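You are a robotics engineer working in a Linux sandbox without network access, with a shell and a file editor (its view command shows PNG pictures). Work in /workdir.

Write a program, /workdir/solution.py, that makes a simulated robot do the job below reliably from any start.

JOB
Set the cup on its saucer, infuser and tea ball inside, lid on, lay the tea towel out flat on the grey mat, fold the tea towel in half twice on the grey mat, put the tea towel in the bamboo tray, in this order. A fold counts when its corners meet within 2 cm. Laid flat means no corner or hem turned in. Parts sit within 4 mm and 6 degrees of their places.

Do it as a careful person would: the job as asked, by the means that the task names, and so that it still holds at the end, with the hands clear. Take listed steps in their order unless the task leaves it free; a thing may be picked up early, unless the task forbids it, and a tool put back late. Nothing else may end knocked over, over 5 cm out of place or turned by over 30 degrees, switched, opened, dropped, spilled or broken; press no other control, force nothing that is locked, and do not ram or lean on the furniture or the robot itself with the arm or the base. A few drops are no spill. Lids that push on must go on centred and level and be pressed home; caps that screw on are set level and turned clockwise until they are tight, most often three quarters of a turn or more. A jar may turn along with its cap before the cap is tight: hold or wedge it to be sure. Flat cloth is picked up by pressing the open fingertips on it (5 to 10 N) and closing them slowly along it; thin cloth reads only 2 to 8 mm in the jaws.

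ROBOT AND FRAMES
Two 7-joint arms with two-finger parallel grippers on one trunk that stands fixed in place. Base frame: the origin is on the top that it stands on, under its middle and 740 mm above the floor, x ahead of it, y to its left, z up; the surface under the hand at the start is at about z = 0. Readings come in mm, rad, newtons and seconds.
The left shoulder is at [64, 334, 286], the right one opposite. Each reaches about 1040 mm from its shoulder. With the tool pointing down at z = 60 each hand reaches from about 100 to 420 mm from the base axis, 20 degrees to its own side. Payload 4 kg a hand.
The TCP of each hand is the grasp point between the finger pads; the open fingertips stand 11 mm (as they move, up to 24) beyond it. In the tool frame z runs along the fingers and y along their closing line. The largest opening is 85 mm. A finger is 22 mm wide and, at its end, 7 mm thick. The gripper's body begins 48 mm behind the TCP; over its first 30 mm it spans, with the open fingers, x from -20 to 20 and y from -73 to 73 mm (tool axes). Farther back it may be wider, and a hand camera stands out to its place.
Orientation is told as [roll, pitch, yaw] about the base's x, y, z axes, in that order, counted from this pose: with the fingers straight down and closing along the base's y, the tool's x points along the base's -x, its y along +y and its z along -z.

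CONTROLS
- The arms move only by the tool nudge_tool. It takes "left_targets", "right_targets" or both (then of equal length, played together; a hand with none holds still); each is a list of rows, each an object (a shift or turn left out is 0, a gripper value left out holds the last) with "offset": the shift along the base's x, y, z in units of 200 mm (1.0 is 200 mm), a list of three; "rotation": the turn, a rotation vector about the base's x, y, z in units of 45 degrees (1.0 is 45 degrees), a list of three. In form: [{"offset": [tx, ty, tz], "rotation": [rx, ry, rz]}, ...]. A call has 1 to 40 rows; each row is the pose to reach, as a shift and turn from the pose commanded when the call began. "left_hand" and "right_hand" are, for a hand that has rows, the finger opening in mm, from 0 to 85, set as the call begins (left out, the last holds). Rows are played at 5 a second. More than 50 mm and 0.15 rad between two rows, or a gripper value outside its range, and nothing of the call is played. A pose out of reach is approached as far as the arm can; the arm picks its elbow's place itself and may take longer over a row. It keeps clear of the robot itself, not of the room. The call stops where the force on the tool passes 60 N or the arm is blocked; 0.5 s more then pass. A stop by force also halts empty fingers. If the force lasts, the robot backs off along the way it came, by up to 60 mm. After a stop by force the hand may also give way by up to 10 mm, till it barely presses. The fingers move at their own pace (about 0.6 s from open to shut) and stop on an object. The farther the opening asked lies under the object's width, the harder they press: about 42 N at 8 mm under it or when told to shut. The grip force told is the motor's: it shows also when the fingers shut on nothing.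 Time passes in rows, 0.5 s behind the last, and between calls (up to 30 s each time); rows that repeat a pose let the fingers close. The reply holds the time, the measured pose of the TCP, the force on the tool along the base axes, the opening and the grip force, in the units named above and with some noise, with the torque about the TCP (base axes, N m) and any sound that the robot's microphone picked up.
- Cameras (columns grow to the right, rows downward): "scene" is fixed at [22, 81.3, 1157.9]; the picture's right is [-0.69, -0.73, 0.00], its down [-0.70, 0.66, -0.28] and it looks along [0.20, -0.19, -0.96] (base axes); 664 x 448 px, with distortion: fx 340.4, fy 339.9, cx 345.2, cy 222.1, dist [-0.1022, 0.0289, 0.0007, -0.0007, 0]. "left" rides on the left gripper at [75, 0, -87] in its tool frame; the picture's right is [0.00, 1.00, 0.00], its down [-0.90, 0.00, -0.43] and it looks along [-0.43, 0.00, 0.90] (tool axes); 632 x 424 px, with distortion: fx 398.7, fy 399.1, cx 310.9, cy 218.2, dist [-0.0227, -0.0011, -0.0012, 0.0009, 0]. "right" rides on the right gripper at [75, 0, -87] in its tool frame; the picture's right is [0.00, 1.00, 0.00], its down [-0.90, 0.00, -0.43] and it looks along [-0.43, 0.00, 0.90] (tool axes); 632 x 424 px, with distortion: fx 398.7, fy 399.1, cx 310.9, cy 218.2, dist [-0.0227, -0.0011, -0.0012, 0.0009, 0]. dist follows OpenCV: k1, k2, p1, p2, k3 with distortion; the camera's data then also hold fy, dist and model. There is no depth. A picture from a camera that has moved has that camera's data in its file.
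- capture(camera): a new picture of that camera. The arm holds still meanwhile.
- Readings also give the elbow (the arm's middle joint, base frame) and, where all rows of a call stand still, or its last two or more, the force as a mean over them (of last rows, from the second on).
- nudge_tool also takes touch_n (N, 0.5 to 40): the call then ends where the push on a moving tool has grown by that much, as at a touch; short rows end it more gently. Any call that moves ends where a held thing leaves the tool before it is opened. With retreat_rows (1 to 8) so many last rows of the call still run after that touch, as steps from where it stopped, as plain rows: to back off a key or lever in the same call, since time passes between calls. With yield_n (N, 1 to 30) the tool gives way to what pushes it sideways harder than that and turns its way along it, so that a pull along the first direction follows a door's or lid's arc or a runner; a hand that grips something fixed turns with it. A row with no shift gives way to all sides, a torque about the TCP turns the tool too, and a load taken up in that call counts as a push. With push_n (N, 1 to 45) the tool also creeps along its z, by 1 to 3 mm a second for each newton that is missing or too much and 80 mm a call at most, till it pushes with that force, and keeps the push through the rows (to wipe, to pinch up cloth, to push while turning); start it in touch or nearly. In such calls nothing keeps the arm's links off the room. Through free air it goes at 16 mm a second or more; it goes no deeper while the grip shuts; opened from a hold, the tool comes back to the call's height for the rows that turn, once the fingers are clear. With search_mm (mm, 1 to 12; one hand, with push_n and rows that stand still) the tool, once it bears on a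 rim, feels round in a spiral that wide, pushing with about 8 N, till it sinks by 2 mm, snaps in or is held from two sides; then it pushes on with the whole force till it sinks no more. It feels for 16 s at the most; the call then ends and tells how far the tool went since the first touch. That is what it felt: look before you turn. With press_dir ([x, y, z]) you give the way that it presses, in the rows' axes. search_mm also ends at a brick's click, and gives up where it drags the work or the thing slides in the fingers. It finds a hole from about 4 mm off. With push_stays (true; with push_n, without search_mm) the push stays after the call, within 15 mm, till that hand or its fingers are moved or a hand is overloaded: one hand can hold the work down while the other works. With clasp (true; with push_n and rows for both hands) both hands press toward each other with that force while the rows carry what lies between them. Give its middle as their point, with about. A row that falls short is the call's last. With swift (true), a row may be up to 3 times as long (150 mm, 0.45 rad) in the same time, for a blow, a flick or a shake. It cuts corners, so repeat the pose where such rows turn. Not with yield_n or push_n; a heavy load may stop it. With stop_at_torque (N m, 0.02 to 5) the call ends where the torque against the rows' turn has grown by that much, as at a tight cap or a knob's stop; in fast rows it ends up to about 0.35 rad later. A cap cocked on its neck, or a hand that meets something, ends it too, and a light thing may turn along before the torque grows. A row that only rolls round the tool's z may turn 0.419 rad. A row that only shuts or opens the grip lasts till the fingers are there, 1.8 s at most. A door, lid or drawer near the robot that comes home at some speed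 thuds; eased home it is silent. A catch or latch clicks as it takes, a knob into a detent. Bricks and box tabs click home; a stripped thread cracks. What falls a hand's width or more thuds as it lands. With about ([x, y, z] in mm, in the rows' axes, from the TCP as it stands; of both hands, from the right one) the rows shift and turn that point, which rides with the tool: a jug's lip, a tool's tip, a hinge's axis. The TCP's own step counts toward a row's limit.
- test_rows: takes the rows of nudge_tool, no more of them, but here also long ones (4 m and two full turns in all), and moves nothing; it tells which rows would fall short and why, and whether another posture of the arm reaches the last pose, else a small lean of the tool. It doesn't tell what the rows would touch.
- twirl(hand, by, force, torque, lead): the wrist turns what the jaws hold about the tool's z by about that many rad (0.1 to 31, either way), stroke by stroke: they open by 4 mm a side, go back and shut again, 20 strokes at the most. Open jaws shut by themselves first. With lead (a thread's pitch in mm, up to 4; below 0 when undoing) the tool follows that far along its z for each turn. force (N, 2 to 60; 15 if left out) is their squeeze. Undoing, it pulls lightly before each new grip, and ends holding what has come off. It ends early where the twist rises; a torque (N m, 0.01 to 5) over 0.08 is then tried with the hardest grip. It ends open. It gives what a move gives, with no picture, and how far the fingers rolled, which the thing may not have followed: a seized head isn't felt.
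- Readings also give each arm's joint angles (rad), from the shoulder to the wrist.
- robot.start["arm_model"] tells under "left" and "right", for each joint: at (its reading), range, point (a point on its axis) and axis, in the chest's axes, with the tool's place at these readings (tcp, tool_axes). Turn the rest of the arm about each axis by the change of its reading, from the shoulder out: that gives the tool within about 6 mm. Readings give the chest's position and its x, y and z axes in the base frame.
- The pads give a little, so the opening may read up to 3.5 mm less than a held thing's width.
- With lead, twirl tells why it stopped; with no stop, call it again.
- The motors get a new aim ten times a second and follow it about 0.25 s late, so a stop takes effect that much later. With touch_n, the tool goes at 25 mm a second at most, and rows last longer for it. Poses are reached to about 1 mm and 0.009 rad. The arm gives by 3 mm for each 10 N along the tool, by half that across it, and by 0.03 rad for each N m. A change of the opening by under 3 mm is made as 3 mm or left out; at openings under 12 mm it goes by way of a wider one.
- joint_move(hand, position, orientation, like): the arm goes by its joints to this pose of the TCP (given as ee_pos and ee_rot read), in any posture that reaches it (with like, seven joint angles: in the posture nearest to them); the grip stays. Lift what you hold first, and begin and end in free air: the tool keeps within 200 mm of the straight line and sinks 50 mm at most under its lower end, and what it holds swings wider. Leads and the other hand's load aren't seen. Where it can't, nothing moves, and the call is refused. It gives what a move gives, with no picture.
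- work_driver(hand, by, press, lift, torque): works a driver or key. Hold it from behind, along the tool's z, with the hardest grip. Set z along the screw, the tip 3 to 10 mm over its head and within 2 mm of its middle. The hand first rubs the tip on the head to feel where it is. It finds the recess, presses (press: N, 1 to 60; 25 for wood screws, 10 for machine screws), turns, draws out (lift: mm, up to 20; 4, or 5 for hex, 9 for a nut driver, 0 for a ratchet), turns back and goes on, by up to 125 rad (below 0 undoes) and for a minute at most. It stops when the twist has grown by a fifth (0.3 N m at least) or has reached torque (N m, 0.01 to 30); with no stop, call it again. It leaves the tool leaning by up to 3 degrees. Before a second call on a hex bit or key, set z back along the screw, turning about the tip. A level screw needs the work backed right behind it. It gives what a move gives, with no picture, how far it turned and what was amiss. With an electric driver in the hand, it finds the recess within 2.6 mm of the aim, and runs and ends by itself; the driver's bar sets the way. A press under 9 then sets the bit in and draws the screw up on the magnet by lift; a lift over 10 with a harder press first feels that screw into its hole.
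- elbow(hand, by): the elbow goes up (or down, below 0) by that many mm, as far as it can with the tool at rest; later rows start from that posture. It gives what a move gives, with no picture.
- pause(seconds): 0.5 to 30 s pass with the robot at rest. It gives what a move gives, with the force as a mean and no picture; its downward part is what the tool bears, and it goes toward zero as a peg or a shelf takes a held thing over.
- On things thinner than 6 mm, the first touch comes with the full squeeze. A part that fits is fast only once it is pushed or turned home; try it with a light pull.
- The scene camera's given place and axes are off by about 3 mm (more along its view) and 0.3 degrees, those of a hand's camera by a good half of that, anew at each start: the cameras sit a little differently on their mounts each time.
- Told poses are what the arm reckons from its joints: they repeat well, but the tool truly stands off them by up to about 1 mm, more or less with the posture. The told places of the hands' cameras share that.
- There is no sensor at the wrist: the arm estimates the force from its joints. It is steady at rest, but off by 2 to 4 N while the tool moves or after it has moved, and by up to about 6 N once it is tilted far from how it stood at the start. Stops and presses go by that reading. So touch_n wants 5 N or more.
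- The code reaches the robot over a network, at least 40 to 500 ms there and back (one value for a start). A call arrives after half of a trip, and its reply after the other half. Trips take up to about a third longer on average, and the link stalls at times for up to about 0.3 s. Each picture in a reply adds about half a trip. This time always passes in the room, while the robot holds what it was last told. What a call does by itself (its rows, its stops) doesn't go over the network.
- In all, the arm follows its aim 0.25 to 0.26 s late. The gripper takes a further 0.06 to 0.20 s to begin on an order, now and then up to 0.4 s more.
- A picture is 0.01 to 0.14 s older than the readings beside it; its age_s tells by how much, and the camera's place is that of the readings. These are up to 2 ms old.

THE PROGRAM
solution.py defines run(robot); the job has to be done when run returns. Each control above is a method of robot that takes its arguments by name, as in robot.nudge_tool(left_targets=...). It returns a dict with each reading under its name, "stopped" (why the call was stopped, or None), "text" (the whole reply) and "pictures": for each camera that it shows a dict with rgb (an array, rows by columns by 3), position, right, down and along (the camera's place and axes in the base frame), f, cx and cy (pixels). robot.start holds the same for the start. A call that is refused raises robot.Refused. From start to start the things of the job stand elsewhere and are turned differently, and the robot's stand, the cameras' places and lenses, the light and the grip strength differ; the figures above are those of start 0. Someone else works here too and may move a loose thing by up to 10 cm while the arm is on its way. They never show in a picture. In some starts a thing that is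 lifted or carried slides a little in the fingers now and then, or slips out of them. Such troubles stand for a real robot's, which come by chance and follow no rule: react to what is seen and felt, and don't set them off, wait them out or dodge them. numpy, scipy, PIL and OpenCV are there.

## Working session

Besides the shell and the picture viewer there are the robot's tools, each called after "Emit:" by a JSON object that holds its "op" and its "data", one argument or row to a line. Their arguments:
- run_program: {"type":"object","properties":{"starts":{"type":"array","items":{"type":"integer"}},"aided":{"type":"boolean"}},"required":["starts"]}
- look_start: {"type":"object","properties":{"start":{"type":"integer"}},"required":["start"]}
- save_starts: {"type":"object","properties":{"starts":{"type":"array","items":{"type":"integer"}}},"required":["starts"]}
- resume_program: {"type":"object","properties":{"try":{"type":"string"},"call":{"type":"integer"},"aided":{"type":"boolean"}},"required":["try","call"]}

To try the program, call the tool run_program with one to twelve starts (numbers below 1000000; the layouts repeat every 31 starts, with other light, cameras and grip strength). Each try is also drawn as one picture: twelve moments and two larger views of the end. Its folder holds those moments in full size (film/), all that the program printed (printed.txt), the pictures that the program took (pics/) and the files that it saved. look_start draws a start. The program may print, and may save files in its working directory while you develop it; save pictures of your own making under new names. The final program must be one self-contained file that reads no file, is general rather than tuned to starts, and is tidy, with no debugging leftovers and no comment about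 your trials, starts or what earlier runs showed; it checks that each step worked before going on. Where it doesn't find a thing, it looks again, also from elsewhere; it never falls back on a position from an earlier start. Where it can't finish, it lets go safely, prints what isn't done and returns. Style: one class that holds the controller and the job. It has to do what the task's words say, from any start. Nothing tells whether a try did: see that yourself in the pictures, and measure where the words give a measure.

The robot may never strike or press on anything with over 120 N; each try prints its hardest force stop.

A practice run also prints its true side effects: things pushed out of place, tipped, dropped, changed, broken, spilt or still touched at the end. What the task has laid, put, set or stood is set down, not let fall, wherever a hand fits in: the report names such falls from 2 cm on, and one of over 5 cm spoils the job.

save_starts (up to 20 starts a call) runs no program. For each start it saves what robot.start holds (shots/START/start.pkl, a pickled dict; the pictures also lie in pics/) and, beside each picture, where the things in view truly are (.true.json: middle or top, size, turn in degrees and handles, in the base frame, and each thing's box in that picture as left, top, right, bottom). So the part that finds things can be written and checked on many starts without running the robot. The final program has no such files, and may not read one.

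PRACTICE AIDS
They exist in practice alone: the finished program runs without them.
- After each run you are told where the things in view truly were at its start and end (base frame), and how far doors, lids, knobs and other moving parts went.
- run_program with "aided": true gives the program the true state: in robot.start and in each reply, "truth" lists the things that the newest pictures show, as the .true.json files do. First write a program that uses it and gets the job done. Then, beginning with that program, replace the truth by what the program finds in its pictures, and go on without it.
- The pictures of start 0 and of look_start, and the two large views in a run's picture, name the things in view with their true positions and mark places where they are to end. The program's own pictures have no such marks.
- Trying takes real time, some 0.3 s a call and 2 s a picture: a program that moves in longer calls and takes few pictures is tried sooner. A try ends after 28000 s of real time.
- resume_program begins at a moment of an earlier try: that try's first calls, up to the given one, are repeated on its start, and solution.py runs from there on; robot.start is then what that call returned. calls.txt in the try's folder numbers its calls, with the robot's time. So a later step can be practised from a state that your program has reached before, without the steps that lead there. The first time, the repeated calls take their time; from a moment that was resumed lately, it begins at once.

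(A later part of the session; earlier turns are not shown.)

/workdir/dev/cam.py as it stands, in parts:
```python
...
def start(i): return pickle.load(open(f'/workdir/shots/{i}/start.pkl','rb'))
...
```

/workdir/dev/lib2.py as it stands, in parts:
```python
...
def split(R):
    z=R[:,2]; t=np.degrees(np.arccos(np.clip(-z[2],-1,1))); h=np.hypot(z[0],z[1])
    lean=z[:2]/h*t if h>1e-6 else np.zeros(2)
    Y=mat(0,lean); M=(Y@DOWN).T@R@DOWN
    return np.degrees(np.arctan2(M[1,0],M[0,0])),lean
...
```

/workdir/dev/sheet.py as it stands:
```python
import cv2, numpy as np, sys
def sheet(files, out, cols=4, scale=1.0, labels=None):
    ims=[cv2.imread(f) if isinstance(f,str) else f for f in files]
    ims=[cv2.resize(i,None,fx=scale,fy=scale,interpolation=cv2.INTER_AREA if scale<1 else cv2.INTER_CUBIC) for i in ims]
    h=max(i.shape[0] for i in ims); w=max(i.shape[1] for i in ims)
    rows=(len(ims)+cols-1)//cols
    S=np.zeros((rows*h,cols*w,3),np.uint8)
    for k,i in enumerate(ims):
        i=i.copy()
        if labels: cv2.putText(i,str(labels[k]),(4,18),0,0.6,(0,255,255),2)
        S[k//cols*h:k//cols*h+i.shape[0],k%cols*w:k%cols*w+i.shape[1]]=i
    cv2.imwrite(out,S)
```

Emit:
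{"op": "run_program", "data": {
  "starts": [1,4,5,6,7,8],
  "aided": true
}}

```text
start 1: the program ran to its end; ended at 121 s after 44 calls; force stops 0; side effects: none; picture: runs/008_start1/film.png
truly, at the start (base frame, mm): wooden saucer middle [117.0, -133.0, 8.0], turned -60.0 degrees; tall tea cup middle [160.0, 39.0, 39.0], turned 42.0 degrees; tea infuser middle [99.0, 108.0, 29.0], turned 42.0 degrees; tea ball middle [170.0, 171.0, 16.0], turned 42.0 degrees; tea cup lid middle [231.0, 103.0, 19.0], turned 42.0 degrees; tea towel middle [531.0, -667.0, 18.0], its own corners [[549.0, -780.0, 1.0], [497.0, -696.0, 3.0], [507.0, -511.0, 1.0], [498.0, -713.0, 6.0]], 20% lying open; grey mat top [300.0, -223.0, 0.0], turned 135.0 degrees; towel basket top [629.0, -344.0, 4.0], turned 134.0 degrees; bamboo tray middle [629.0, -344.0, 14.0], turned 134.0 degrees
truly, at the end (base frame, mm): wooden saucer middle [117.0, -133.0, 8.0], turned -60.0 degrees; tall tea cup middle [160.0, 39.0, 39.0], turned 42.0 degrees; tea infuser middle [99.0, 108.0, 29.0], turned 42.0 degrees; tea ball middle [170.0, 171.0, 16.0], turned 42.0 degrees; tea cup lid middle [231.0, 103.0, 19.0], turned 42.0 degrees; tea towel middle [432.0, -274.0, 6.0], its own corners [[394.0, -101.0, 1.0], [616.0, -164.0, 1.0], [311.0, -276.0, 18.0], [263.0, -382.0, 5.0]], 54% lying open; grey mat top [300.0, -223.0, 0.0], turned 135.0 degrees; towel basket top [629.0, -344.0, 4.0], turned 134.0 degrees; black tray middle [164.0, 103.0, 7.0], turned 132.0 degrees
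trouble fell short

start 4: the program ran to its end; ended at 121 s after 42 calls; force stops 0; side effects: none; picture: runs/008_start4/film.png
truly, at the start (base frame, mm): wooden saucer middle [97.0, -142.0, 8.0], turned 165.0 degrees; tall tea cup middle [191.0, 7.0, 39.0], turned 44.0 degrees; tea infuser middle [127.0, 74.0, 29.0], turned 44.0 degrees; tea ball middle [196.0, 139.0, 16.0], turned 44.0 degrees; tea cup lid middle [260.0, 73.0, 19.0], turned 44.0 degrees; tea towel middle [512.0, -586.0, 18.0], its own corners [[546.0, -692.0, 4.0], [526.0, -596.0, 1.0], [499.0, -438.0, 1.0], [518.0, -614.0, 33.0]], 21% lying open; grey mat top [300.0, -223.0, 0.0], turned 135.0 degrees; towel basket top [612.0, -324.0, 4.0], turned 136.0 degrees; bamboo tray middle [612.0, -324.0, 14.0], turned 136.0 degrees
truly, at the end (base frame, mm): wooden saucer middle [97.0, -142.0, 8.0], turned 165.0 degrees; tall tea cup middle [191.0, 7.0, 39.0], turned 44.0 degrees; tea infuser middle [127.0, 74.0, 29.0], turned 44.0 degrees; tea ball middle [196.0, 139.0, 16.0], turned 44.0 degrees; tea cup lid middle [260.0, 73.0, 19.0], turned 44.0 degrees; tea towel middle [365.0, -279.0, 11.0], its own corners [[458.0, -479.0, 12.0], [400.0, -223.0, 10.0], [267.0, -98.0, 1.0], [415.0, -304.0, 1.0]], 34% lying open; grey mat top [300.0, -223.0, 0.0], turned 135.0 degrees; towel basket top [612.0, -324.0, 4.0], turned 136.0 degrees; black tray middle [192.0, 71.0, 7.0], turned 134.0 degrees

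start 5: the program ran to its end; ended at 107 s after 44 calls; force stops 0; side effects: none; picture: runs/008_start5/film.png
truly, at the start (base frame, mm): wooden saucer middle [135.0, -119.0, 8.0], turned 115.0 degrees; tall tea cup middle [181.0, 44.0, 39.0], turned 46.0 degrees; tea infuser middle [115.0, 108.0, 29.0], turned 46.0 degrees; tea ball middle [180.0, 176.0, 16.0], turned 46.0 degrees; tea cup lid middle [247.0, 113.0, 19.0], turned 46.0 degrees; tea towel middle [475.0, -642.0, 17.0], its own corners [[579.0, -726.0, 1.0], [470.0, -665.0, 1.0], [389.0, -542.0, 1.0], [386.0, -724.0, 1.0]], 32% lying open; grey mat top [300.0, -223.0, 0.0], turned 135.0 degrees; towel basket top [623.0, -352.0, 4.0], turned 133.0 degrees; bamboo tray middle [623.0, -352.0, 14.0], turned 133.0 degrees
truly, at the end (base frame, mm): wooden saucer middle [135.0, -119.0, 8.0], turned 115.0 degrees; tall tea cup middle [181.0, 44.0, 39.0], turned 46.0 degrees; tea infuser middle [115.0, 108.0, 29.0], turned 46.0 degrees; tea ball middle [180.0, 176.0, 16.0], turned 46.0 degrees; tea cup lid middle [247.0, 113.0, 19.0], turned 46.0 degrees; tea towel middle [399.0, -338.0, 13.0], its own corners [[400.0, -326.0, 1.0], [449.0, -525.0, 19.0], [332.0, -338.0, 1.0], [434.0, -176.0, 26.0]], 45% lying open; grey mat top [300.0, -223.0, 0.0], turned 135.0 degrees; towel basket top [623.0, -352.0, 4.0], turned 133.0 degrees; black tray middle [180.0, 108.0, 7.0], turned 136.0 degrees
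trouble fell short

start 6: the program ran to its end; ended at 126 s after 48 calls; force stops 0; side effects: none; picture: runs/008_start6/film.png
truly, at the start (base frame, mm): wooden saucer middle [67.0, -125.0, 8.0], turned -6.0 degrees; tall tea cup middle [185.0, 30.0, 39.0], turned 49.0 degrees; tea infuser middle [115.0, 90.0, 29.0], turned 49.0 degrees; tea ball middle [178.0, 162.0, 16.0], turned 49.0 degrees; tea cup lid middle [247.0, 101.0, 19.0], turned 49.0 degrees; tea towel middle [524.0, -655.0, 26.0], its own corners [[540.0, -760.0, 10.0], [533.0, -656.0, 1.0], [520.0, -531.0, 1.0], [518.0, -690.0, 40.0]], 18% lying open; grey mat top [300.0, -223.0, 0.0], turned 135.0 degrees; towel basket top [626.0, -335.0, 4.0], turned 133.0 degrees; bamboo tray middle [626.0, -335.0, 14.0], turned 133.0 degrees
truly, at the end (base frame, mm): wooden saucer middle [67.0, -125.0, 8.0], turned -6.0 degrees; tall tea cup middle [185.0, 30.0, 39.0], turned 49.0 degrees; tea infuser middle [115.0, 90.0, 29.0], turned 49.0 degrees; tea ball middle [178.0, 162.0, 16.0], turned 49.0 degrees; tea cup lid middle [247.0, 101.0, 19.0], turned 49.0 degrees; tea towel middle [320.0, -227.0, 6.0], its own corners [[140.0, -200.0, 10.0], [308.0, -356.0, 29.0], [365.0, -113.0, 2.0], [414.0, -50.0, 16.0]], 58% lying open; grey mat top [300.0, -223.0, 0.0], turned 135.0 degrees; towel basket top [626.0, -335.0, 4.0], turned 133.0 degrees; bamboo tray middle [626.0, -335.0, 14.0], turned 133.0 degrees

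start 7: the program ran to its end; ended at 93 s after 41 calls; force stops 0; side effects: none; picture: runs/008_start7/film.png
truly, at the start (base frame, mm): wooden saucer middle [73.0, -134.0, 8.0], turned -56.0 degrees; tall tea cup middle [213.0, 26.0, 39.0], turned 48.0 degrees; tea infuser middle [145.0, 87.0, 29.0], turned 48.0 degrees; tea ball middle [208.0, 158.0, 16.0], turned 48.0 degrees; tea cup lid middle [276.0, 97.0, 19.0], turned 48.0 degrees; tea towel middle [500.0, -614.0, 22.0], its own corners [[539.0, -705.0, 1.0], [477.0, -616.0, 1.0], [482.0, -472.0, 2.0], [453.0, -681.0, 22.0]], 19% lying open; grey mat top [300.0, -223.0, 0.0], turned 135.0 degrees; towel basket top [606.0, -327.0, 4.0], turned 138.0 degrees; bamboo tray middle [606.0, -327.0, 14.0], turned 138.0 degrees
truly, at the end (base frame, mm): wooden saucer middle [73.0, -134.0, 8.0], turned -56.0 degrees; tall tea cup middle [213.0, 26.0, 39.0], turned 48.0 degrees; tea infuser middle [145.0, 87.0, 29.0], turned 48.0 degrees; tea cup lid middle [276.0, 97.0, 19.0], turned 48.0 degrees; tea towel middle [301.0, -241.0, 6.0], its own corners [[354.0, -347.0, 1.0], [507.0, -252.0, 18.0], [265.0, -23.0, 1.0], [105.0, -246.0, 19.0]], 78% lying open; grey mat top [300.0, -223.0, 0.0], turned 135.0 degrees; towel basket top [606.0, -328.0, 4.0], turned 138.0 degrees; bamboo tray middle [606.0, -328.0, 14.0], turned 138.0 degrees
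trouble fell short

start 8: the program ran to its end; ended at 132 s after 48 calls; force stops 0; side effects: none; picture: runs/008_start8/film.png
truly, at the start (base frame, mm): wooden saucer middle [105.0, -124.0, 8.0], turned 140.0 degrees; tall tea cup middle [158.0, 24.0, 39.0], turned 37.0 degrees; tea infuser middle [103.0, 97.0, 29.0], turned 37.0 degrees; tea ball middle [179.0, 154.0, 16.0], turned 37.0 degrees; tea cup lid middle [234.0, 81.0, 19.0], turned 37.0 degrees; tea towel middle [524.0, -594.0, 19.0], its own corners [[599.0, -714.0, 1.0], [497.0, -608.0, 1.0], [477.0, -455.0, 2.0], [502.0, -648.0, 23.0]], 21% lying open; grey mat top [301.0, -223.0, 0.0], turned 135.0 degrees; towel basket top [629.0, -343.0, 4.0], turned 136.0 degrees; bamboo tray middle [629.0, -343.0, 14.0], turned 136.0 degrees; black tray middle [167.0, 87.0, 7.0], turned 127.0 degrees
truly, at the end (base frame, mm): wooden saucer middle [105.0, -124.0, 8.0], turned 140.0 degrees; tall tea cup middle [158.0, 24.0, 39.0], turned 37.0 degrees; tea infuser middle [103.0, 97.0, 29.0], turned 37.0 degrees; tea ball middle [179.0, 154.0, 16.0], turned 37.0 degrees; tea cup lid middle [234.0, 81.0, 19.0], turned 37.0 degrees; tea towel middle [387.0, -207.0, 2.0], its own corners [[583.0, -153.0, 3.0], [412.0, 13.0, 1.0], [171.0, -233.0, 14.0], [328.0, -393.0, 10.0]], 88% lying open; grey mat top [301.0, -223.0, 0.0], turned 135.0 degrees; towel basket top [629.0, -343.0, 4.0], turned 136.0 degrees; bamboo tray middle [629.0, -343.0, 14.0], turned 136.0 degrees
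```

```bash
cd /workdir; cat > dev/vs.py <<'E'
import sys,glob,cv2,numpy as np
from sheet import sheet
run=sys.argv[1]; sc=float(sys.argv[2]) if len(sys.argv)>2 else .55
ds=sorted(glob.glob(f'/workdir/runs/{run}*'))
rows=[sorted(glob.glob(d+'/v*.png')) for d in ds]
n=max(map(len,rows)); 
if len(sys.argv)>3: n=int(sys.argv[3]); rows=[r[-n:] for r in rows]
ims=[];lab=[]
for d,r in zip(ds,rows):
    for k in range(n):
        ims.append(r[k] if k<len(r) else np.zeros((540,540,3),np.uint8)); lab.append(d.split('start')[-1]+':'+(r[k].split('/')[-1][:-4] if k<len(r) else ''))
sheet(ims,'/workdir/dev/o.png',n,sc,lab)
E
cd dev; python3 vs.py 008 0.5; cut -c1-190 ../runs/008_start1/log.txt
```

```text
site [388.9 117.4   0. ] -45 11.2
   seen 1 whole True area 0.185 [([965, -89], 0.37), ([714, -2], 0.62)]
#1 t=5.0  L[148.4 327.1 300.4] tw180 [-0.  0.] w85.1 F[-0.6 -0.8  0.7] R[732.6 -60.  359.4] tw43 [ -2. -16.] w85.1 F[-0.3  0.7 -1.3]
#2 cap right [[940, -163, 1], [844, -141, 3], [720, -3, 1], [856, -152, 6]] 0.2 55.0
   seen 2 whole True area 0.182 [([961, -91], 0.42), ([715, -3], 0.5)]
>> drag_out
>> pinch 50
#3 t=12.2  L[149.4 327.6 300.1] tw180 [0. 0.] w50.4 F[-0.3 -0.3  0.5] R[ 949.2 -132.2    6.8] tw243 [ 0. -0.] w50.4 F[-0.4 -0.6 -0.1]
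#4 t=13.8  R[ 950.3 -132.3    4.3] tw243 [-0. -0.] w50.4 F[-0.9 -0.8  2.1] stopped in row 4 (right hand): the force on the tool changed by as muc
#5 t=16.7  R[ 953.2 -132.2    6.9] tw243 [-0.  0.] w6.7 F[ 1.2 -0.6  7.4]
<< pinch True
#6 t=21.8  R[414.6 116.8 482.1] tw183 [-4.  0.] w3.5 F[ 0.   0.6 -0.4]
#7 t=25.1  R[419.6 117.6 489.5] tw183 [-4. -0.] w3.5 F[-1.6  0.4 -1.1]
#8 t=29.5  R[649.3 -53.1   9. ] tw228 [ 0. -0.] w4.0 F[1.2 1.1 2.6]
#9 t=32.0  R[650.1 -54.2   9. ] tw228 [ 0. -0.] w50.4 F[ 1.   0.  -0.2]
#10 t=33.2  R[648.7 -52.4  68.7] tw228 [-0. -0.] w50.4 F[-0.3 -0.1 -1.1]
#11 t=35.9  L[149.3 327.5 299.8] tw180 [0. 0.] w85.1 F[ 0.  -0.6 -0.1] R[438.1  -0.1 367.7] tw179 [-20.   0.] w85.1 F[1. 1. 0.]
#12 cap right [[631, -56, 1], [462, -36, 1], [509, 86, 1], [448, 54, 9]] 0.3 42.0
   seen 3 whole True area 0.298 [([489, 170], 0.46)]
>> drag_out
>> pinch 50
#13 t=39.9  L[148.4 326.9 300.3] tw180 [-0.  0.] w50.4 F[ 0.2 -0.4  0.4] R[494.5 146.5   7.3] tw135 [ 0. -0.] w50.4 F[-0.4 -0.2  0. ]
#14 t=41.6  R[494.4 146.6  -0.3] tw135 [ 0. -0.] w50.4 F[0.4 0.  2.8] stopped in row 4 (right hand): the force on the tool changed by as muc
#15 t=44.0  R[494.1 146.4   2.1] tw135 [-0.  0.] w3.2 F[ 0.3 -0.4  7.8]
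<< pinch True
#16 t=47.2  R[418.7 116.5 486.4] tw127 [-2. -3.] w3.2 F[ 0.3 -0.1 -0.2]
#17 t=50.6  R[419.5 117.3 491. ] tw127 [-3. -3.] w3.2 F[-0.2  0.4 -1.5]
#18 t=54.8  R[648.5 -52.4   7.4] tw172 [ 0. -0.] w3.2 F[-0.5  0.  -0.2]
#19 t=56.3  R[648.2 -52.3   7.5] tw172 [ 0. -0.] w49.9 F[-0.4 -0.3 -0.3]
#20 t=57.5  R[648.4 -52.   67.6] tw172 [-0.  0.] w49.9 F[-1.2  0.  -1.6]
#21 t=60.2  L[148.8 327.2 299.8] tw180 [0. 0.] w85.1 F[ 0.2 -0.5  0.9] R[438.7  -0.1 368.5] tw179 [-20.   0.] w85.1 F[ 1.1  1.3 -1.4]
#22 cap right [[448, 86, 1], [518, 167, 2], [503, -47, 8], [585, -81, 5]] 0.32 44.0
   seen 4 whole True area 0.316 [([520, 168], 0.86), ([535, -74], 0.35)]
>> pinch 38
#23 t=66.1  L[514.8 144.5   9.3] tw141 [-3. -0.] w38.1 F[0.4 0.4 1.5] R[660.8 -49.5   7.1] tw76 [0. 0.] w38.4 F[-0.2  0.1 -0.3]
#24 t=67.9  L[515.8 144.5   0.9] tw141 [-3. -0.] w38.1 F[ 0.3 -0.6  2.4] stopped in row 4 (left hand): the force on the tool changed by as much
#25 t=69.9  L[516.4 143.9   2.2] tw141 [-3. -0.] w1.6 F[-2.   0.4  7.5]
#26 t=71.5  R[661.  -49.5   1.7] tw76 [0. 0.] w38.4 F[-0.3  0.5  2. ] stopped in row 3 (right hand): the force on the tool changed by as muc
#27 t=73.5  R[661.4 -49.3   3. ] tw76 [ 0. -0.] w2.9 F[-1.2  0.1  7.2]
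<< pinch True
>> lay_out 300.0
#28 t=77.7  L[271.3 317.5 374.9] tw178 [-0. -0.] w1.6 F[-0.1 -0.8 -0.3] R[506.  317.9 371.5] tw84 [-0.  0.] w2.9 F[-0.2 -0.6 -2. ]
>> pull_taut
#29 t=83.0  L[204.9 317.4 373.7] tw178 [-0.  0.] w1.6 F[ 1.2 -2.5  0.8] R[572.3 317.9 372.7] tw90 [-0. -4.] w2.9 F[-1.6  1.1  1.5] stopped in row 22 (right hand): the force on the tool chang
<< pull_taut 367.3856114641296
#30 t=86.6  L[288.  312.7 374.4] tw89 [-0.  0.] w1.6 F[-1.4 -0.4  0.5] R[289.8 -48.6 374.1] tw22 [-0. -0.] w2.9 F[1.6 0.7 0.3]
#31 t=90.9  L[534.6 311.8   6.7] tw91 [ 0. -4.] w1.6 F[-0.8 -0.7  1.2] R[533.9 -47.1   6.2] tw77 [0. 0.] w2.9 F[0.4 1.3 1.2]
#32 t=92.4  L[533.9 312.4   5.7] tw91 [ 0. -4.] w39.7 F[-0.1 -0.6  0.4] R[534.2 -47.5   5.7] tw77 [0. 0.] w39.7 F[0.1 0.7 0.2]
#33 t=93.8  L[533.6 313.2  65.1] tw90 [ 0. -4.] w39.7 F[-0.7 -0.4 -0.3] R[534.4 -47.1  66. ] tw77 [0. 0.] w39.7 F[-0.3 -1.  -1.1]
#34 t=97.6  L[311.7 116.5 368.5] tw198 [-20.   0.] w84.8 F[ 0.1 -0.7  0. ] R[718.7 -32.8 299.2] tw180 [-0. -0.] w85.1 F[ 0.4  0.4 -0.8]
#35 cap left [[350, 207, 1], [552, 320, 1], [415, 25, 18], [456, -84, 5]] 0.54 24.0
   seen 5 whole False area 0.482 [([349, 209], 0.96), ([455, -84], 0.98)]
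#36 t=102.4  L[148.7 327.3 299.7] tw180 [ 0. -0.] w84.8 F[ 0.5 -0.9  0.8] R[423.3 119.  398.7] tw116 [-20.   0.] w85.1 F[-0.8  1.5 -0.5]
#37 cap right [[350, 207, 1], [552, 320, 1], [415, 25, 18], [456, -84, 5]] 0.54 24.0
   seen 6 whole True area 0.524 [([351, 206], 0.96), ([417, 17], 0.69), ([456, -89], 0.94)]
>> pinch 38
#38 t=108.0  L[313.4 229.6 145.6] tw205 [0. 0.] w38.1 F[ 0.2 -0.7  0.1] R[528.6 261.9 159.2] tw123 [-5.  0.] w37.6 F[ 0.6 -0.3  0.3]
   FELL SHORT {'left': array([372.6, 195. ,   8. ]), 'right': array([559.9, 301.1,   8. ])} {'left': [1.265, 0.648, 0.658, 1.522, -0.428, 1.119, -0.08], 'right': [-2.393, -0.696, -2.313, 1.4
#39 t=109.5  L[313.7 229.9 145.6] tw205 [0. 0.] w41.3 F[ 0.7 -0.7  0.2] R[528.7 261.8 159.1] tw123 [-5.  0.] w40.8 F[ 0.6 -0.3  0.4]
#40 t=113.5  L[314.  230.1 205.4] tw205 [ 0. -0.] w41.3 F[-0.1  0.  -1. ] R[529.2 261.8 217.9] tw123 [-5.  0.] w40.8 F[-1.5  0.3  0.3]
#41 t=116.6  L[310.5 116.7 367.5] tw198 [-20.   0.] w85.1 F[ 0.4  0.  -0.7] R[718.9 -33.1 300.5] tw180 [ 0. -1.] w84.8 F[-0.1 -0.6  0. ]
#42 cap left [[350, 207, 1], [552, 320, 1], [415, 25, 18], [456, -84, 5]] 0.54 24.0
   seen 7 whole False area 0.480 [([349, 209], 0.96), ([455, -84], 0.98)]
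#43 t=120.4  L[148.4 328.2 301.1] tw180 [-0. -0.] w85.1 F[ 1.4 -0.3  1.4] R[422.8 119.7 397.3] tw116 [-20.   0.] w84.8 F[ 0.7 -0.5 -0.6]
#44 cap right [[350, 207, 1], [552, 320, 1], [415, 25, 18], [456, -84, 5]] 0.54 24.0
   seen 8 whole True area 0.524 [([351, 206], 0.97), ([418, 17], 0.66), ([456, -88], 0.94)]
real 452
```

View /workdir/dev/o.png

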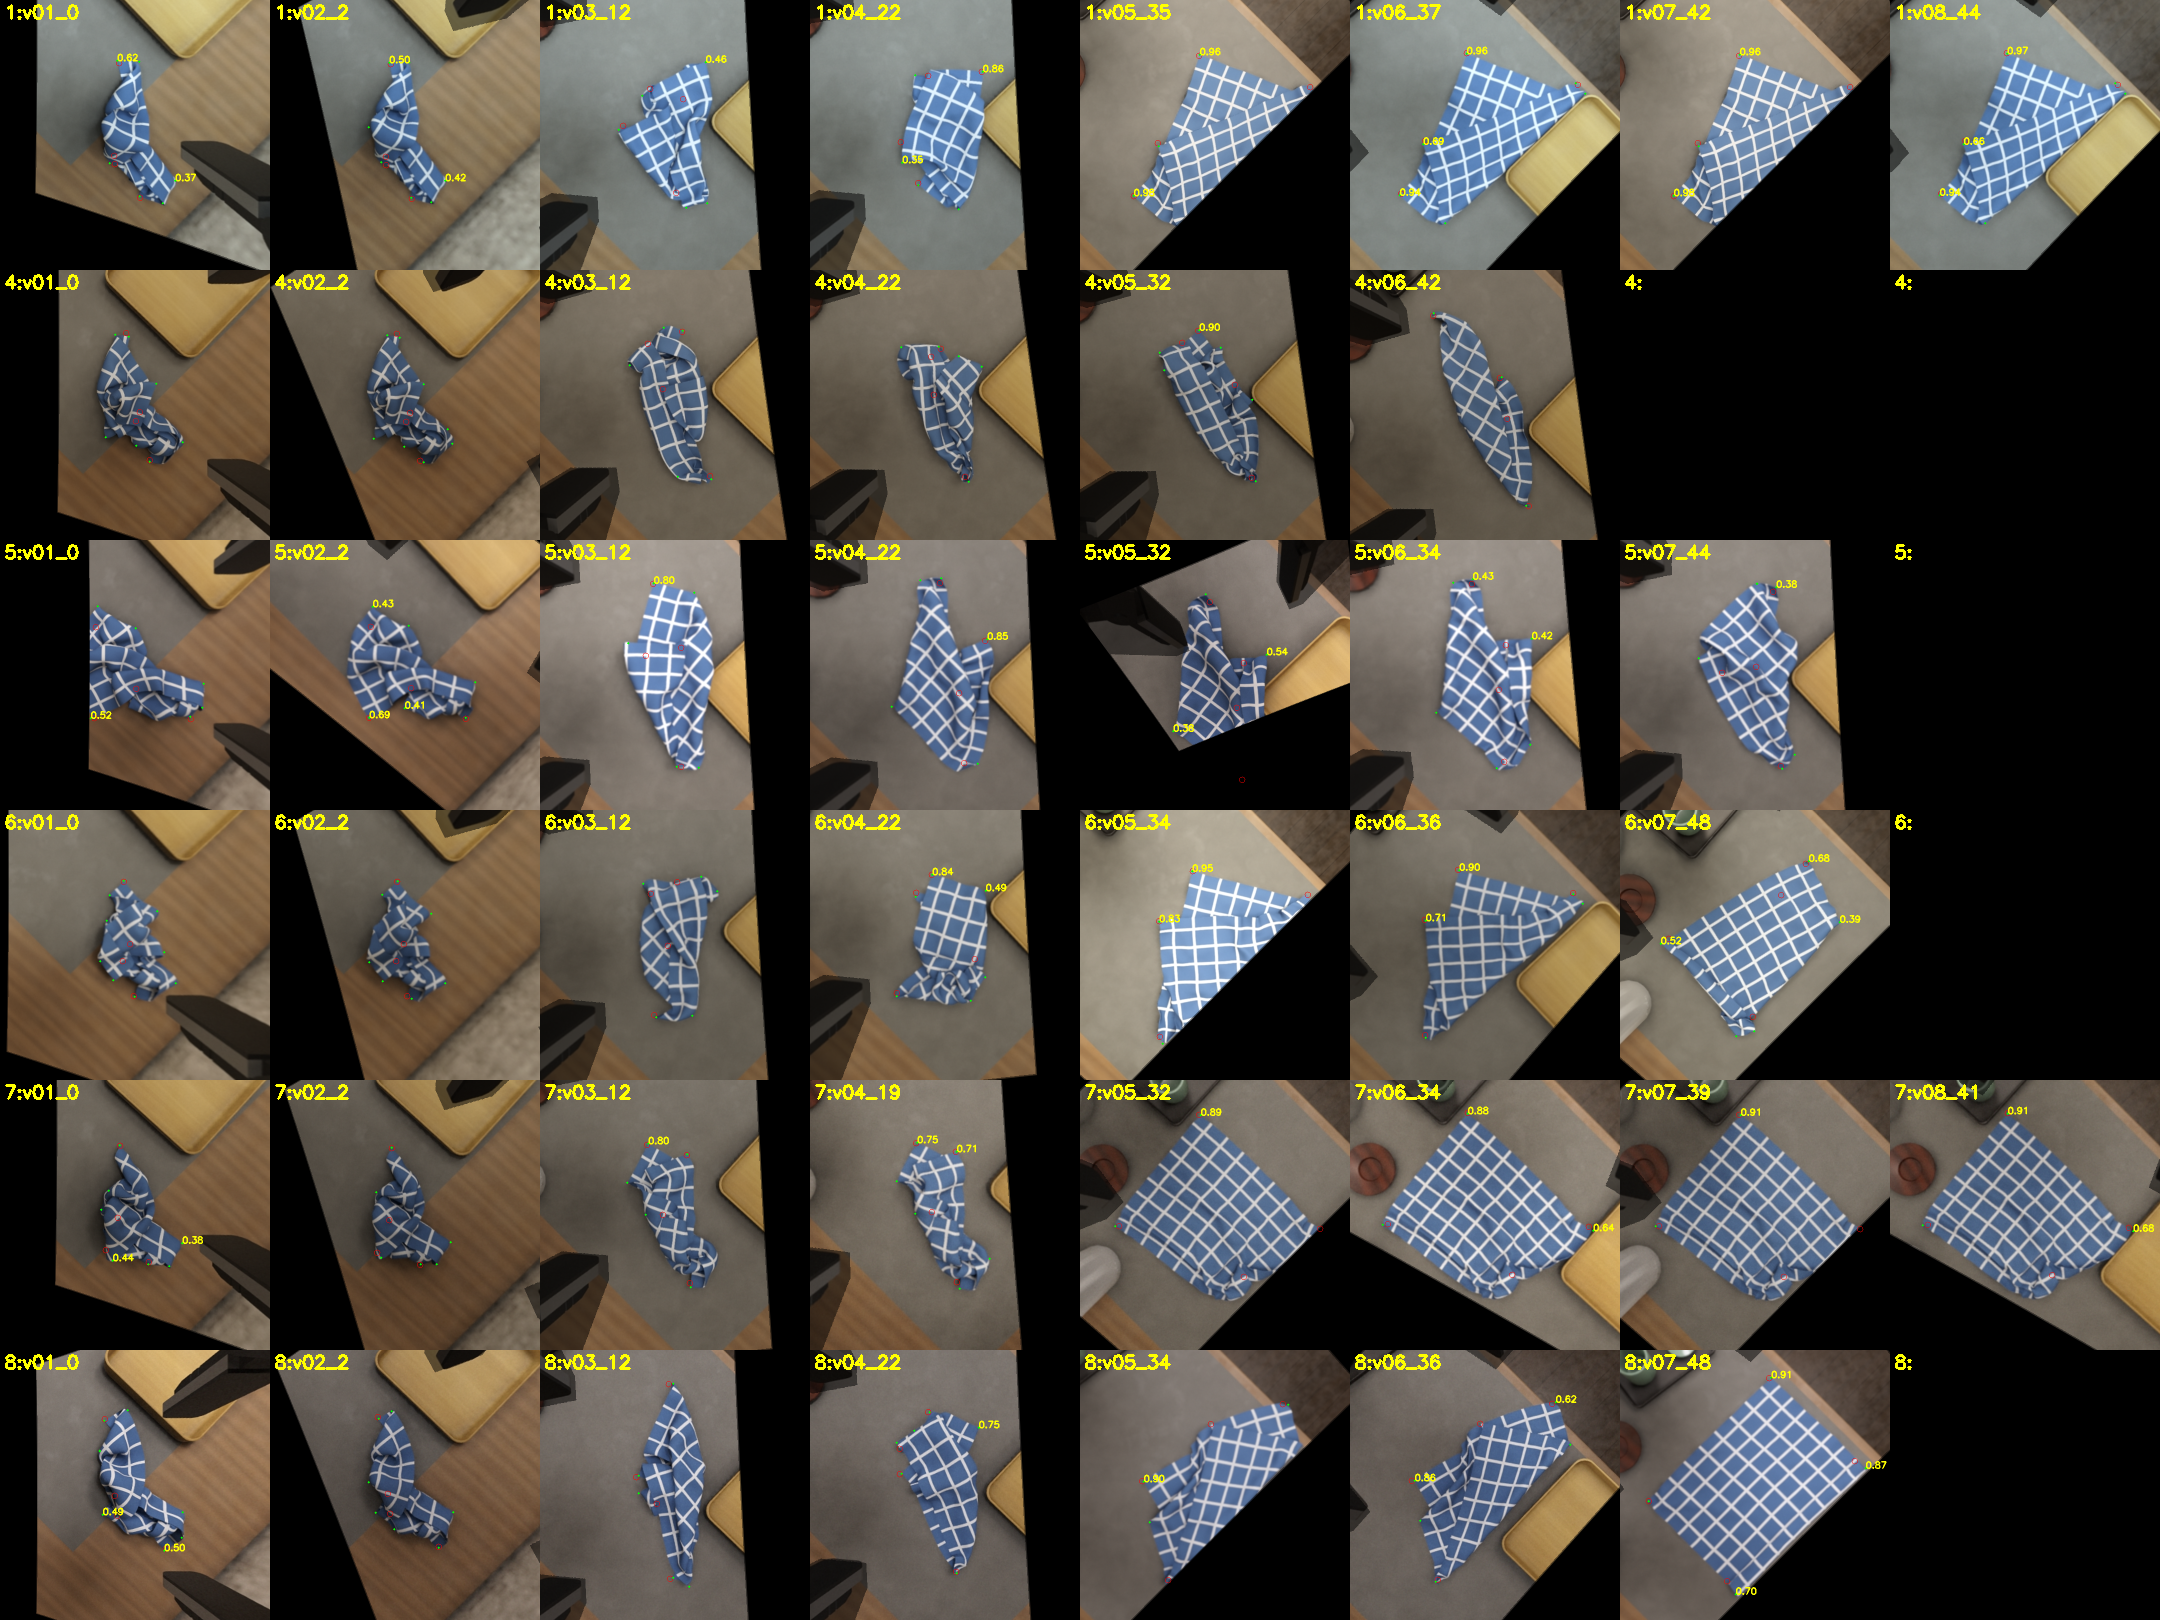

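```bash
cd /workdir; for k in 1 5 7; do grep -B2 -A0 "FELL" runs/008_start$k/log.txt | cut -c1-330; echo; done; grep -h "pull_taut \|pinch False" runs/008*/log.txt; tail -3 runs/008_start5/calls.txt | cut -c1-300; sed -n 20,45p runs/008_start7/log.txt | cut -c1-170
```

```text
>> pinch 38
#38 t=108.0  L[313.4 229.6 145.6] tw205 [0. 0.] w38.1 F[ 0.2 -0.7  0.1] R[528.6 261.9 159.2] tw123 [-5.  0.] w37.6 F[ 0.6 -0.3  0.3]
   FELL SHORT {'left': array([372.6, 195. ,   8. ]), 'right': array([559.9, 301.1,   8. ])} {'left': [1.265, 0.648, 0.658, 1.522, -0.428, 1.119, -0.08], 'right': [-2.393, -0.696, -2.313, 1.468, -0.478, 1.147, -0.593]}

>> lay_out 300.0
#28 t=74.9  L[516.3 128.6  95.8] tw168 [-7. -1.] w2.4 F[ 0.6  1.  -0.3] R[648.2 -34.4 129.1] tw90 [-0. -0.] w2.4 F[ 0.  -0.5  0. ]
   FELL SHORT {'left': array([290.7, 317.4, 375. ]), 'right': array([498.4, 317.4, 375. ])} {'left': [0.881, 1.115, -0.384, 0.651, 0.354, 1.293, 0.096], 'right': [-2.751, -0.827, -1.744, 1.861, -0.869, 1.248, -0.679]}
--
#30 t=77.3  L[516.4 128.7 155.7] tw168 [-7. -1.] w40.4 F[ 1.4 -0.1  0.4] R[648.1 -34.9 189.7] tw90 [-0. -0.] w40.4 F[-1.   0.2 -0.4]
#31 t=78.8  L[510.1 128.1 162.3] tw169 [-8. -1.] w85.2 F[0.  1.8 1.2] R[654.4 -34.2 198.4] tw97 [-0.  0.] w84.8 F[ 0.4 -1.2 -0.7]
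   FELL SHORT {'left': array([316.9, 117.4, 368. ]), 'right': array([724.6, -32.6, 300. ])} {'left': [0.888, 1.04, -0.384, 0.597, 0.335, 1.403, 0.089], 'right': [-2.726, -0.731, -1.681, 1.724, -0.738, 1.382, -0.658]}

>> pinch 38
#35 t=84.4  L[221.4 151.4   9. ] tw201 [-0.  0.] w38.0 F[1.  0.9 1. ] R[537.1 161.9  26.3] tw142 [-1.  1.] w37.2 F[-11.8  -1.2  41.3]
   FELL SHORT {'left': array([221.4, 151.9,   8. ]), 'right': array([538.2, 160. ,   8. ])} {'left': [1.084, 0.686, 0.012, 1.913, -0.014, 0.539, -0.344], 'right': [-0.262, 0.775, -0.642, 1.859, 0.7, 0.742, -1.297]}

<< pull_taut 367.3856114641296
<< pull_taut 425.8090810683482
<< pull_taut 226.35958686150653
<< pinch False
<< pull_taut 234.22927749777065
<< pull_taut 343.4018100919439
<< pull_taut 328.58006921009206
42 104.2 s nudge_tool
43 107.0 s nudge_tool
44 107.2 s capture
>> drag_out
>> pinch 50
#13 t=34.0  L[126.2 327.9 299.9] tw180 [-0. -0.] w50.4 F[ 0.7 -0.2  0.5] R[419.8  30.2   8.2] tw184 [-0.  0.] w50.4 F[ 1.3  0.7 -0.4]
#14 t=35.4  R[421.   30.7  -0.1] tw184 [-0.  0.] w50.4 F[0.4 0.7 2.2] stopped in row 4 (right hand): the force on the tool changed by as muc
#15 t=41.1  R[422.   30.8   2.7] tw184 [-0.  0.] w0.0 F[ 1.7 -0.7  8.1]
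<< pinch False
#16 t=43.3  R[422.2  30.7   3.4] tw184 [-0.  0.] w40.1 F[-0.7  0.6  0. ]
#17 t=44.2  R[421.1  30.4  60.2] tw184 [-0.  0.] w40.1 F[1.5 0.4 0.4]
#18 t=47.8  L[339.6 -10.1 365.9] tw256 [-21.   5.] w85.1 F[-0.2  0.2  0.3] R[695.5 -32.3 299.6] tw180 [ 1. -0.] w85.1 F[0.3 0.6 0.3]
#19 cap left [[647, -95, 21], [513, -32, 28], [393, 44, 7], [461, 88, 1]] 0.26 44.0
   seen 4 whole True area 0.239 [([462, 89], 0.71), ([394, 46], 0.75)]
>> pinch 38
#20 t=51.5  L[471.1  65.3   7.3] tw182 [-0.  0.] w38.4 F[ 0.3  0.9 -0.8] R[642.2 -28.4   8.7] tw136 [-0.  0.] w37.6 F[ 0.2 -0.3  0.5]
#21 t=52.9  L[471.5  65.4   1.9] tw182 [-0.  0.] w38.4 F[0.9 0.5 3.3] stopped in row 4 (left hand): the force on the tool changed by as much
#22 t=55.2  L[472.7  63.7   4.4] tw181 [-0. -0.] w2.9 F[-1.6  0.3  8. ]
#23 t=56.5  R[643.  -28.3   2.5] tw136 [-0.  0.] w37.6 F[-0.7  0.   1.4] stopped in row 4 (right hand): the force on the tool changed by as muc
#24 t=57.9  R[643.7 -27.1   4.4] tw136 [-0. -0.] w3.2 F[ 0.5 -0.9  8. ]
<< pinch True
>> lay_out 360.0
#25 t=62.2  L[266.4 226.7 373.7] tw108 [-0.  0.] w2.9 F[-0.5  0.3  0.2] R[265.3  37.4 370.7] tw22 [0. 1.] w3.2 F[ 0.1  0.1 -1.4]
>> pull_taut
#26 t=64.7  L[266.6 248.4 373.1] tw105 [-0.  0.] w2.9 F[-1.4 -1.1 -0.3] R[266.   14.1 371.6] tw23 [-0.  0.] w3.2 F[ 2.   2.  -0.8] stopped in row 9 (right hand): the forc
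<< pull_taut 234.22927749777065
#27 t=68.7  L[252.  317.5 375.4] tw186 [ 0. -0.] w2.9 F[0.2 0.1 1.8] R[479.6 316.4 374.6] tw137 [ 0. -0.] w3.2 F[-0.4  1.6 -0.2]
#28 t=72.0  L[254.2 -47.7   6.3] tw228 [-0.  0.] w2.9 F[1.8 1.5 4.7] R[477.8 -48.3   5.4] tw171 [2. 0.] w3.2 F[1.2 1.4 0.2]
#29 t=74.0  L[254.3 -48.1   6.9] tw228 [-0.  0.] w40.9 F[1.5 0.9 0.8] R[478.  -47.9   5.7] tw171 [2. 1.] w40.1 F[ 0.6  0.3 -1.5]
```

View /workdir/runs/008_start7/film.png

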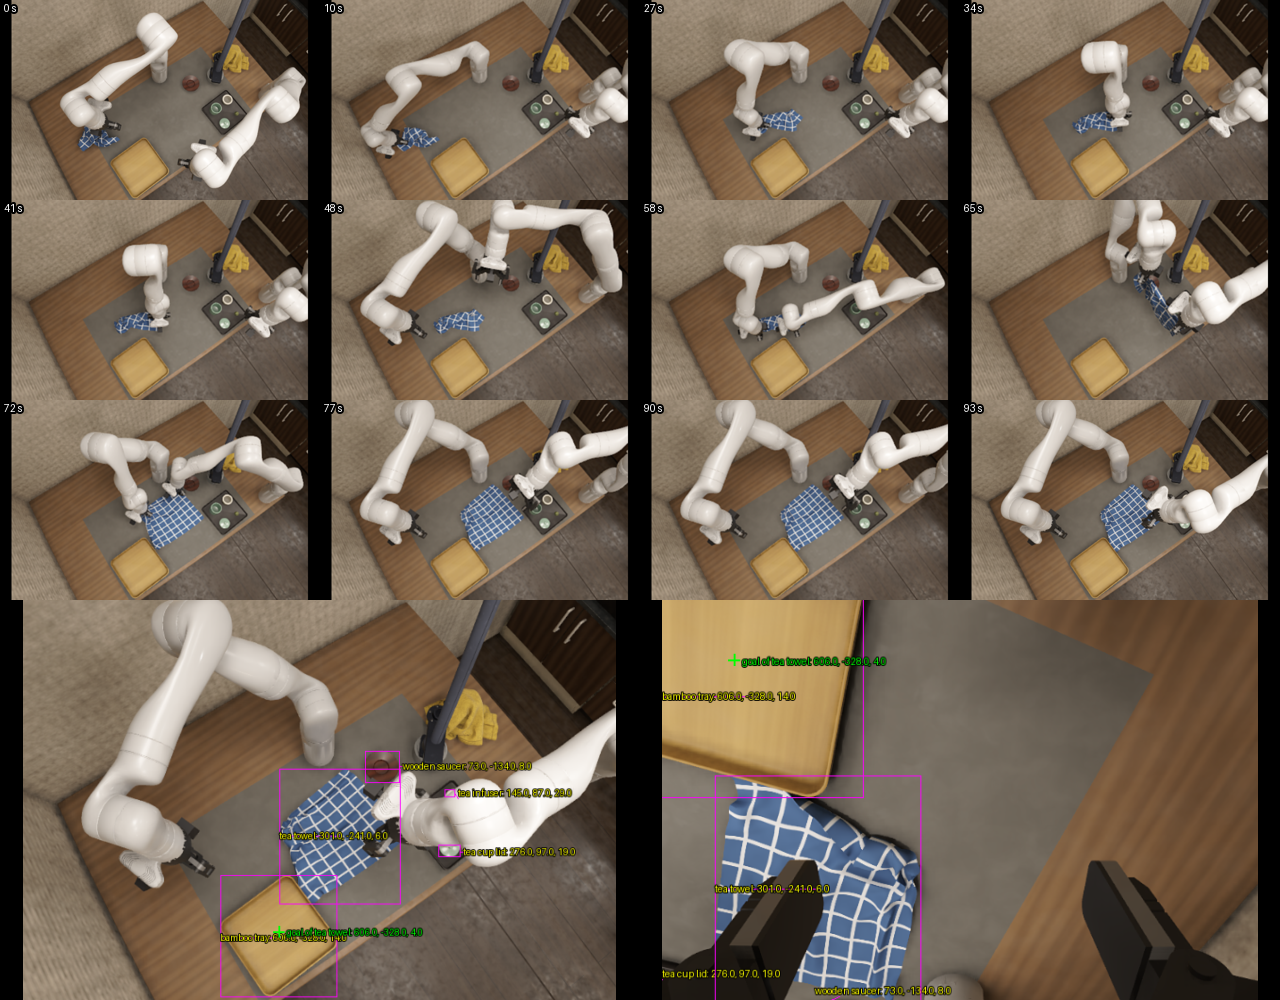

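```bash
cd /workdir/dev; cat > fk.py <<'E'
import pickle, numpy as np
from scipy.spatial.transform import Rotation as R
np.set_printoptions(suppress=True,precision=2,linewidth=200)
def model(i): return pickle.load(open(f'/workdir/shots/{i}/start.pkl','rb'))['arm_model']
def fk(m,q):
    J=m['joints'] if 'joints' in m else m
    Rm=np.eye(3); t=np.zeros(3); pts=[]
    for j,a in zip(J,q):
        p=Rm@np.array(j['point'])+t; ax=Rm@np.array(j['axis']); pts.append(p)
        r=R.from_rotvec(ax*(a-j['at'])).as_matrix(); Rm=r@Rm; t=r@(t-p)+p
    pts.append(Rm@np.array(m['tcp'])+t)
    return np.array(pts)+[0,0,285.9]
def UV(p): q=np.sqrt(.5); return np.stack([q*(p[...,0]-p[...,1]),q*(p[...,0]+p[...,1]),p[...,2]],-1)
if __name__=='__main__':
    m=model(1); print({k:(v if k!='joints' else [j['range'] for j in v]) for k,v in m['right'].items()})
    for i,l,r in((1,[1.265, 0.648, 0.658, 1.522, -0.428, 1.119, -0.08],[-2.393, -0.696, -2.313, 1.468, -0.478, 1.147, -0.593]),(5,[0.881, 1.115, -0.384, 0.651, 0.354, 1.293, 0.096],[-2.751, -0.827, -1.744, 1.861, -0.869, 1.248, -0.679])):
        m=model(i); a=fk(m['left'],l); b=fk(m['right'],r); print(np.c_[UV(a),UV(b)].round())
E
python3 fk.py; grep -n "" ../runs/008_start5/log.txt | sed -n 30,48p | cut -c1-200
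```

```text
{'at': [0.15254, 0.30491, 0.77021, 1.56329, -0.21537, 1.36014, -2.50367], 'range': [[-3.05433, 3.05433], [-2.19911, 2.19911], [-3.05433, 3.05433], [0.03491, 2.53073], [-3.05433, 3.05433], [-2.04204, 2.04204], [-3.05433, 3.05433]], 'point': [[60.0, -330.0, -128.3], [60.8, -335.3, 0.0], [124.2, -332.0, 200.7], [190.1, -317.3, 400.1], [357.2, -433.8, 355.3], [440.4, -495.5, 333.3], [440.6, -495.4, 165.8]], 'axis': [[0.0, 0.0, 1.0], [-0.152, 0.9884, 0.0], [-0.2967, -0.0456, -0.9539], [0.5474, 0.8104, -0.209], [-0.7848, 0.5838, 0.2083], [0.5968, 0.8024, -0.0001], [-0.0006, 0.0005, 1.0]], 'slides': [False, False, False, False, False, False, False], 'tcp': [440.7, -495.5, 23.8], 'tool_axes': [[-1.0, 0.0016, -0.0006], [0.0016, 1.0, -0.0005], [0.0006, -0.0005, -1.0]]}
30:#20 t=53.7  R[654.  -52.   67.7] tw235 [-0.  0.] w50.0 F[-0.1 -1.2  0.2]
31:#21 t=56.4  L[154.8 327.6 299.5] tw180 [ 0. -0.] w85.2 F[ 0.1  0.1 -0.5] R[444.2   0.5 367.8] tw179 [-20.   0.] w85.2 F[-0.9  0.9 -1.1]
32:#22 cap right [[508, 149, 1], [652, -54, 14], [546, 38, 1], [363, 166, 25]] 0.43 46.0
33:   seen 4 whole True area 0.413 [([509, 154], 0.85)]
34:>> pinch 38
35:#23 t=62.9  L[515.1 130.2   9.2] tw168 [-3.  0.] w37.6 F[-0.2  0.8 -0.8] R[649.8 -36.8   7.8] tw90 [-0.  0.] w38.4 F[ 0.8 -0.8  0.8]
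36:#24 t=64.4  L[514.8 129.9   0.5] tw168 [-3.  0.] w37.6 F[-0.8 -0.6  1. ] stopped in row 4 (left hand): the force on the tool changed by as much
37:#25 t=66.3  L[515.8 129.6   1.4] tw167 [-3.  0.] w2.4 F[-1.8  0.5  8.4]
38:#26 t=67.8  R[650.  -36.4   0.2] tw90 [-0.  0.] w38.4 F[ 0.2 -1.4  2.1] stopped in row 4 (right hand): the force on the tool changed by as muc
39:#27 t=73.7  R[650.5 -36.4   1.3] tw90 [-0.  0.] w2.8 F[-1.7 -2.6  6.8]
40:<< pinch True
41:>> lay_out 300.0
42:#28 t=74.9  L[516.3 128.6  95.8] tw168 [-7. -1.] w2.4 F[ 0.6  1.  -0.3] R[648.2 -34.4 129.1] tw90 [-0. -0.] w2.4 F[ 0.  -0.5  0. ]
43:   FELL SHORT {'left': array([290.7, 317.4, 375. ]), 'right': array([498.4, 317.4, 375. ])} {'left': [0.881, 1.115, -0.384, 0.651, 0.354, 1.293, 0.096], 'right': [-2.751, -0.827, -1.744, 1.861, -0.
44:#29 t=76.2  L[516.9 127.8  95.7] tw168 [-7. -1.] w40.4 F[0.9 0.8 0.8] R[648.2 -34.3 128.8] tw90 [-0.  0.] w40.4 F[-0.1 -0.8  0.1]
45:#30 t=77.3  L[516.4 128.7 155.7] tw168 [-7. -1.] w40.4 F[ 1.4 -0.1  0.4] R[648.1 -34.9 189.7] tw90 [-0. -0.] w40.4 F[-1.   0.2 -0.4]
46:#31 t=78.8  L[510.1 128.1 162.3] tw169 [-8. -1.] w85.2 F[0.  1.8 1.2] R[654.4 -34.2 198.4] tw97 [-0.  0.] w84.8 F[ 0.4 -1.2 -0.7]
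47:   FELL SHORT {'left': array([316.9, 117.4, 368. ]), 'right': array([724.6, -32.6, 300. ])} {'left': [0.888, 1.04, -0.384, 0.597, 0.335, 1.403, 0.089], 'right': [-2.726, -0.731, -1.681, 1.724, -0.7
48:#32 cap left [[505, 116, 10], [668, -51, 24], [558, 43, 1], [371, 154, 27]] 0.43 43.0Traceback (most recent call last):
  File "/workdir/dev/fk.py", line 17, in <module>
    m=model(i); a=fk(m['left'],l); b=fk(m['right'],r); print(np.c_[UV(a),UV(b)].round())
                  ~~^^^^^^^^^^^^^
  File "/workdir/dev/fk.py", line 9, in fk
    p=Rm@np.array(j['point'])+t; ax=Rm@np.array(j['axis']); pts.append(p)
                  ~^^^^^^^^^
TypeError: string indices must be integers, not 'str'
```

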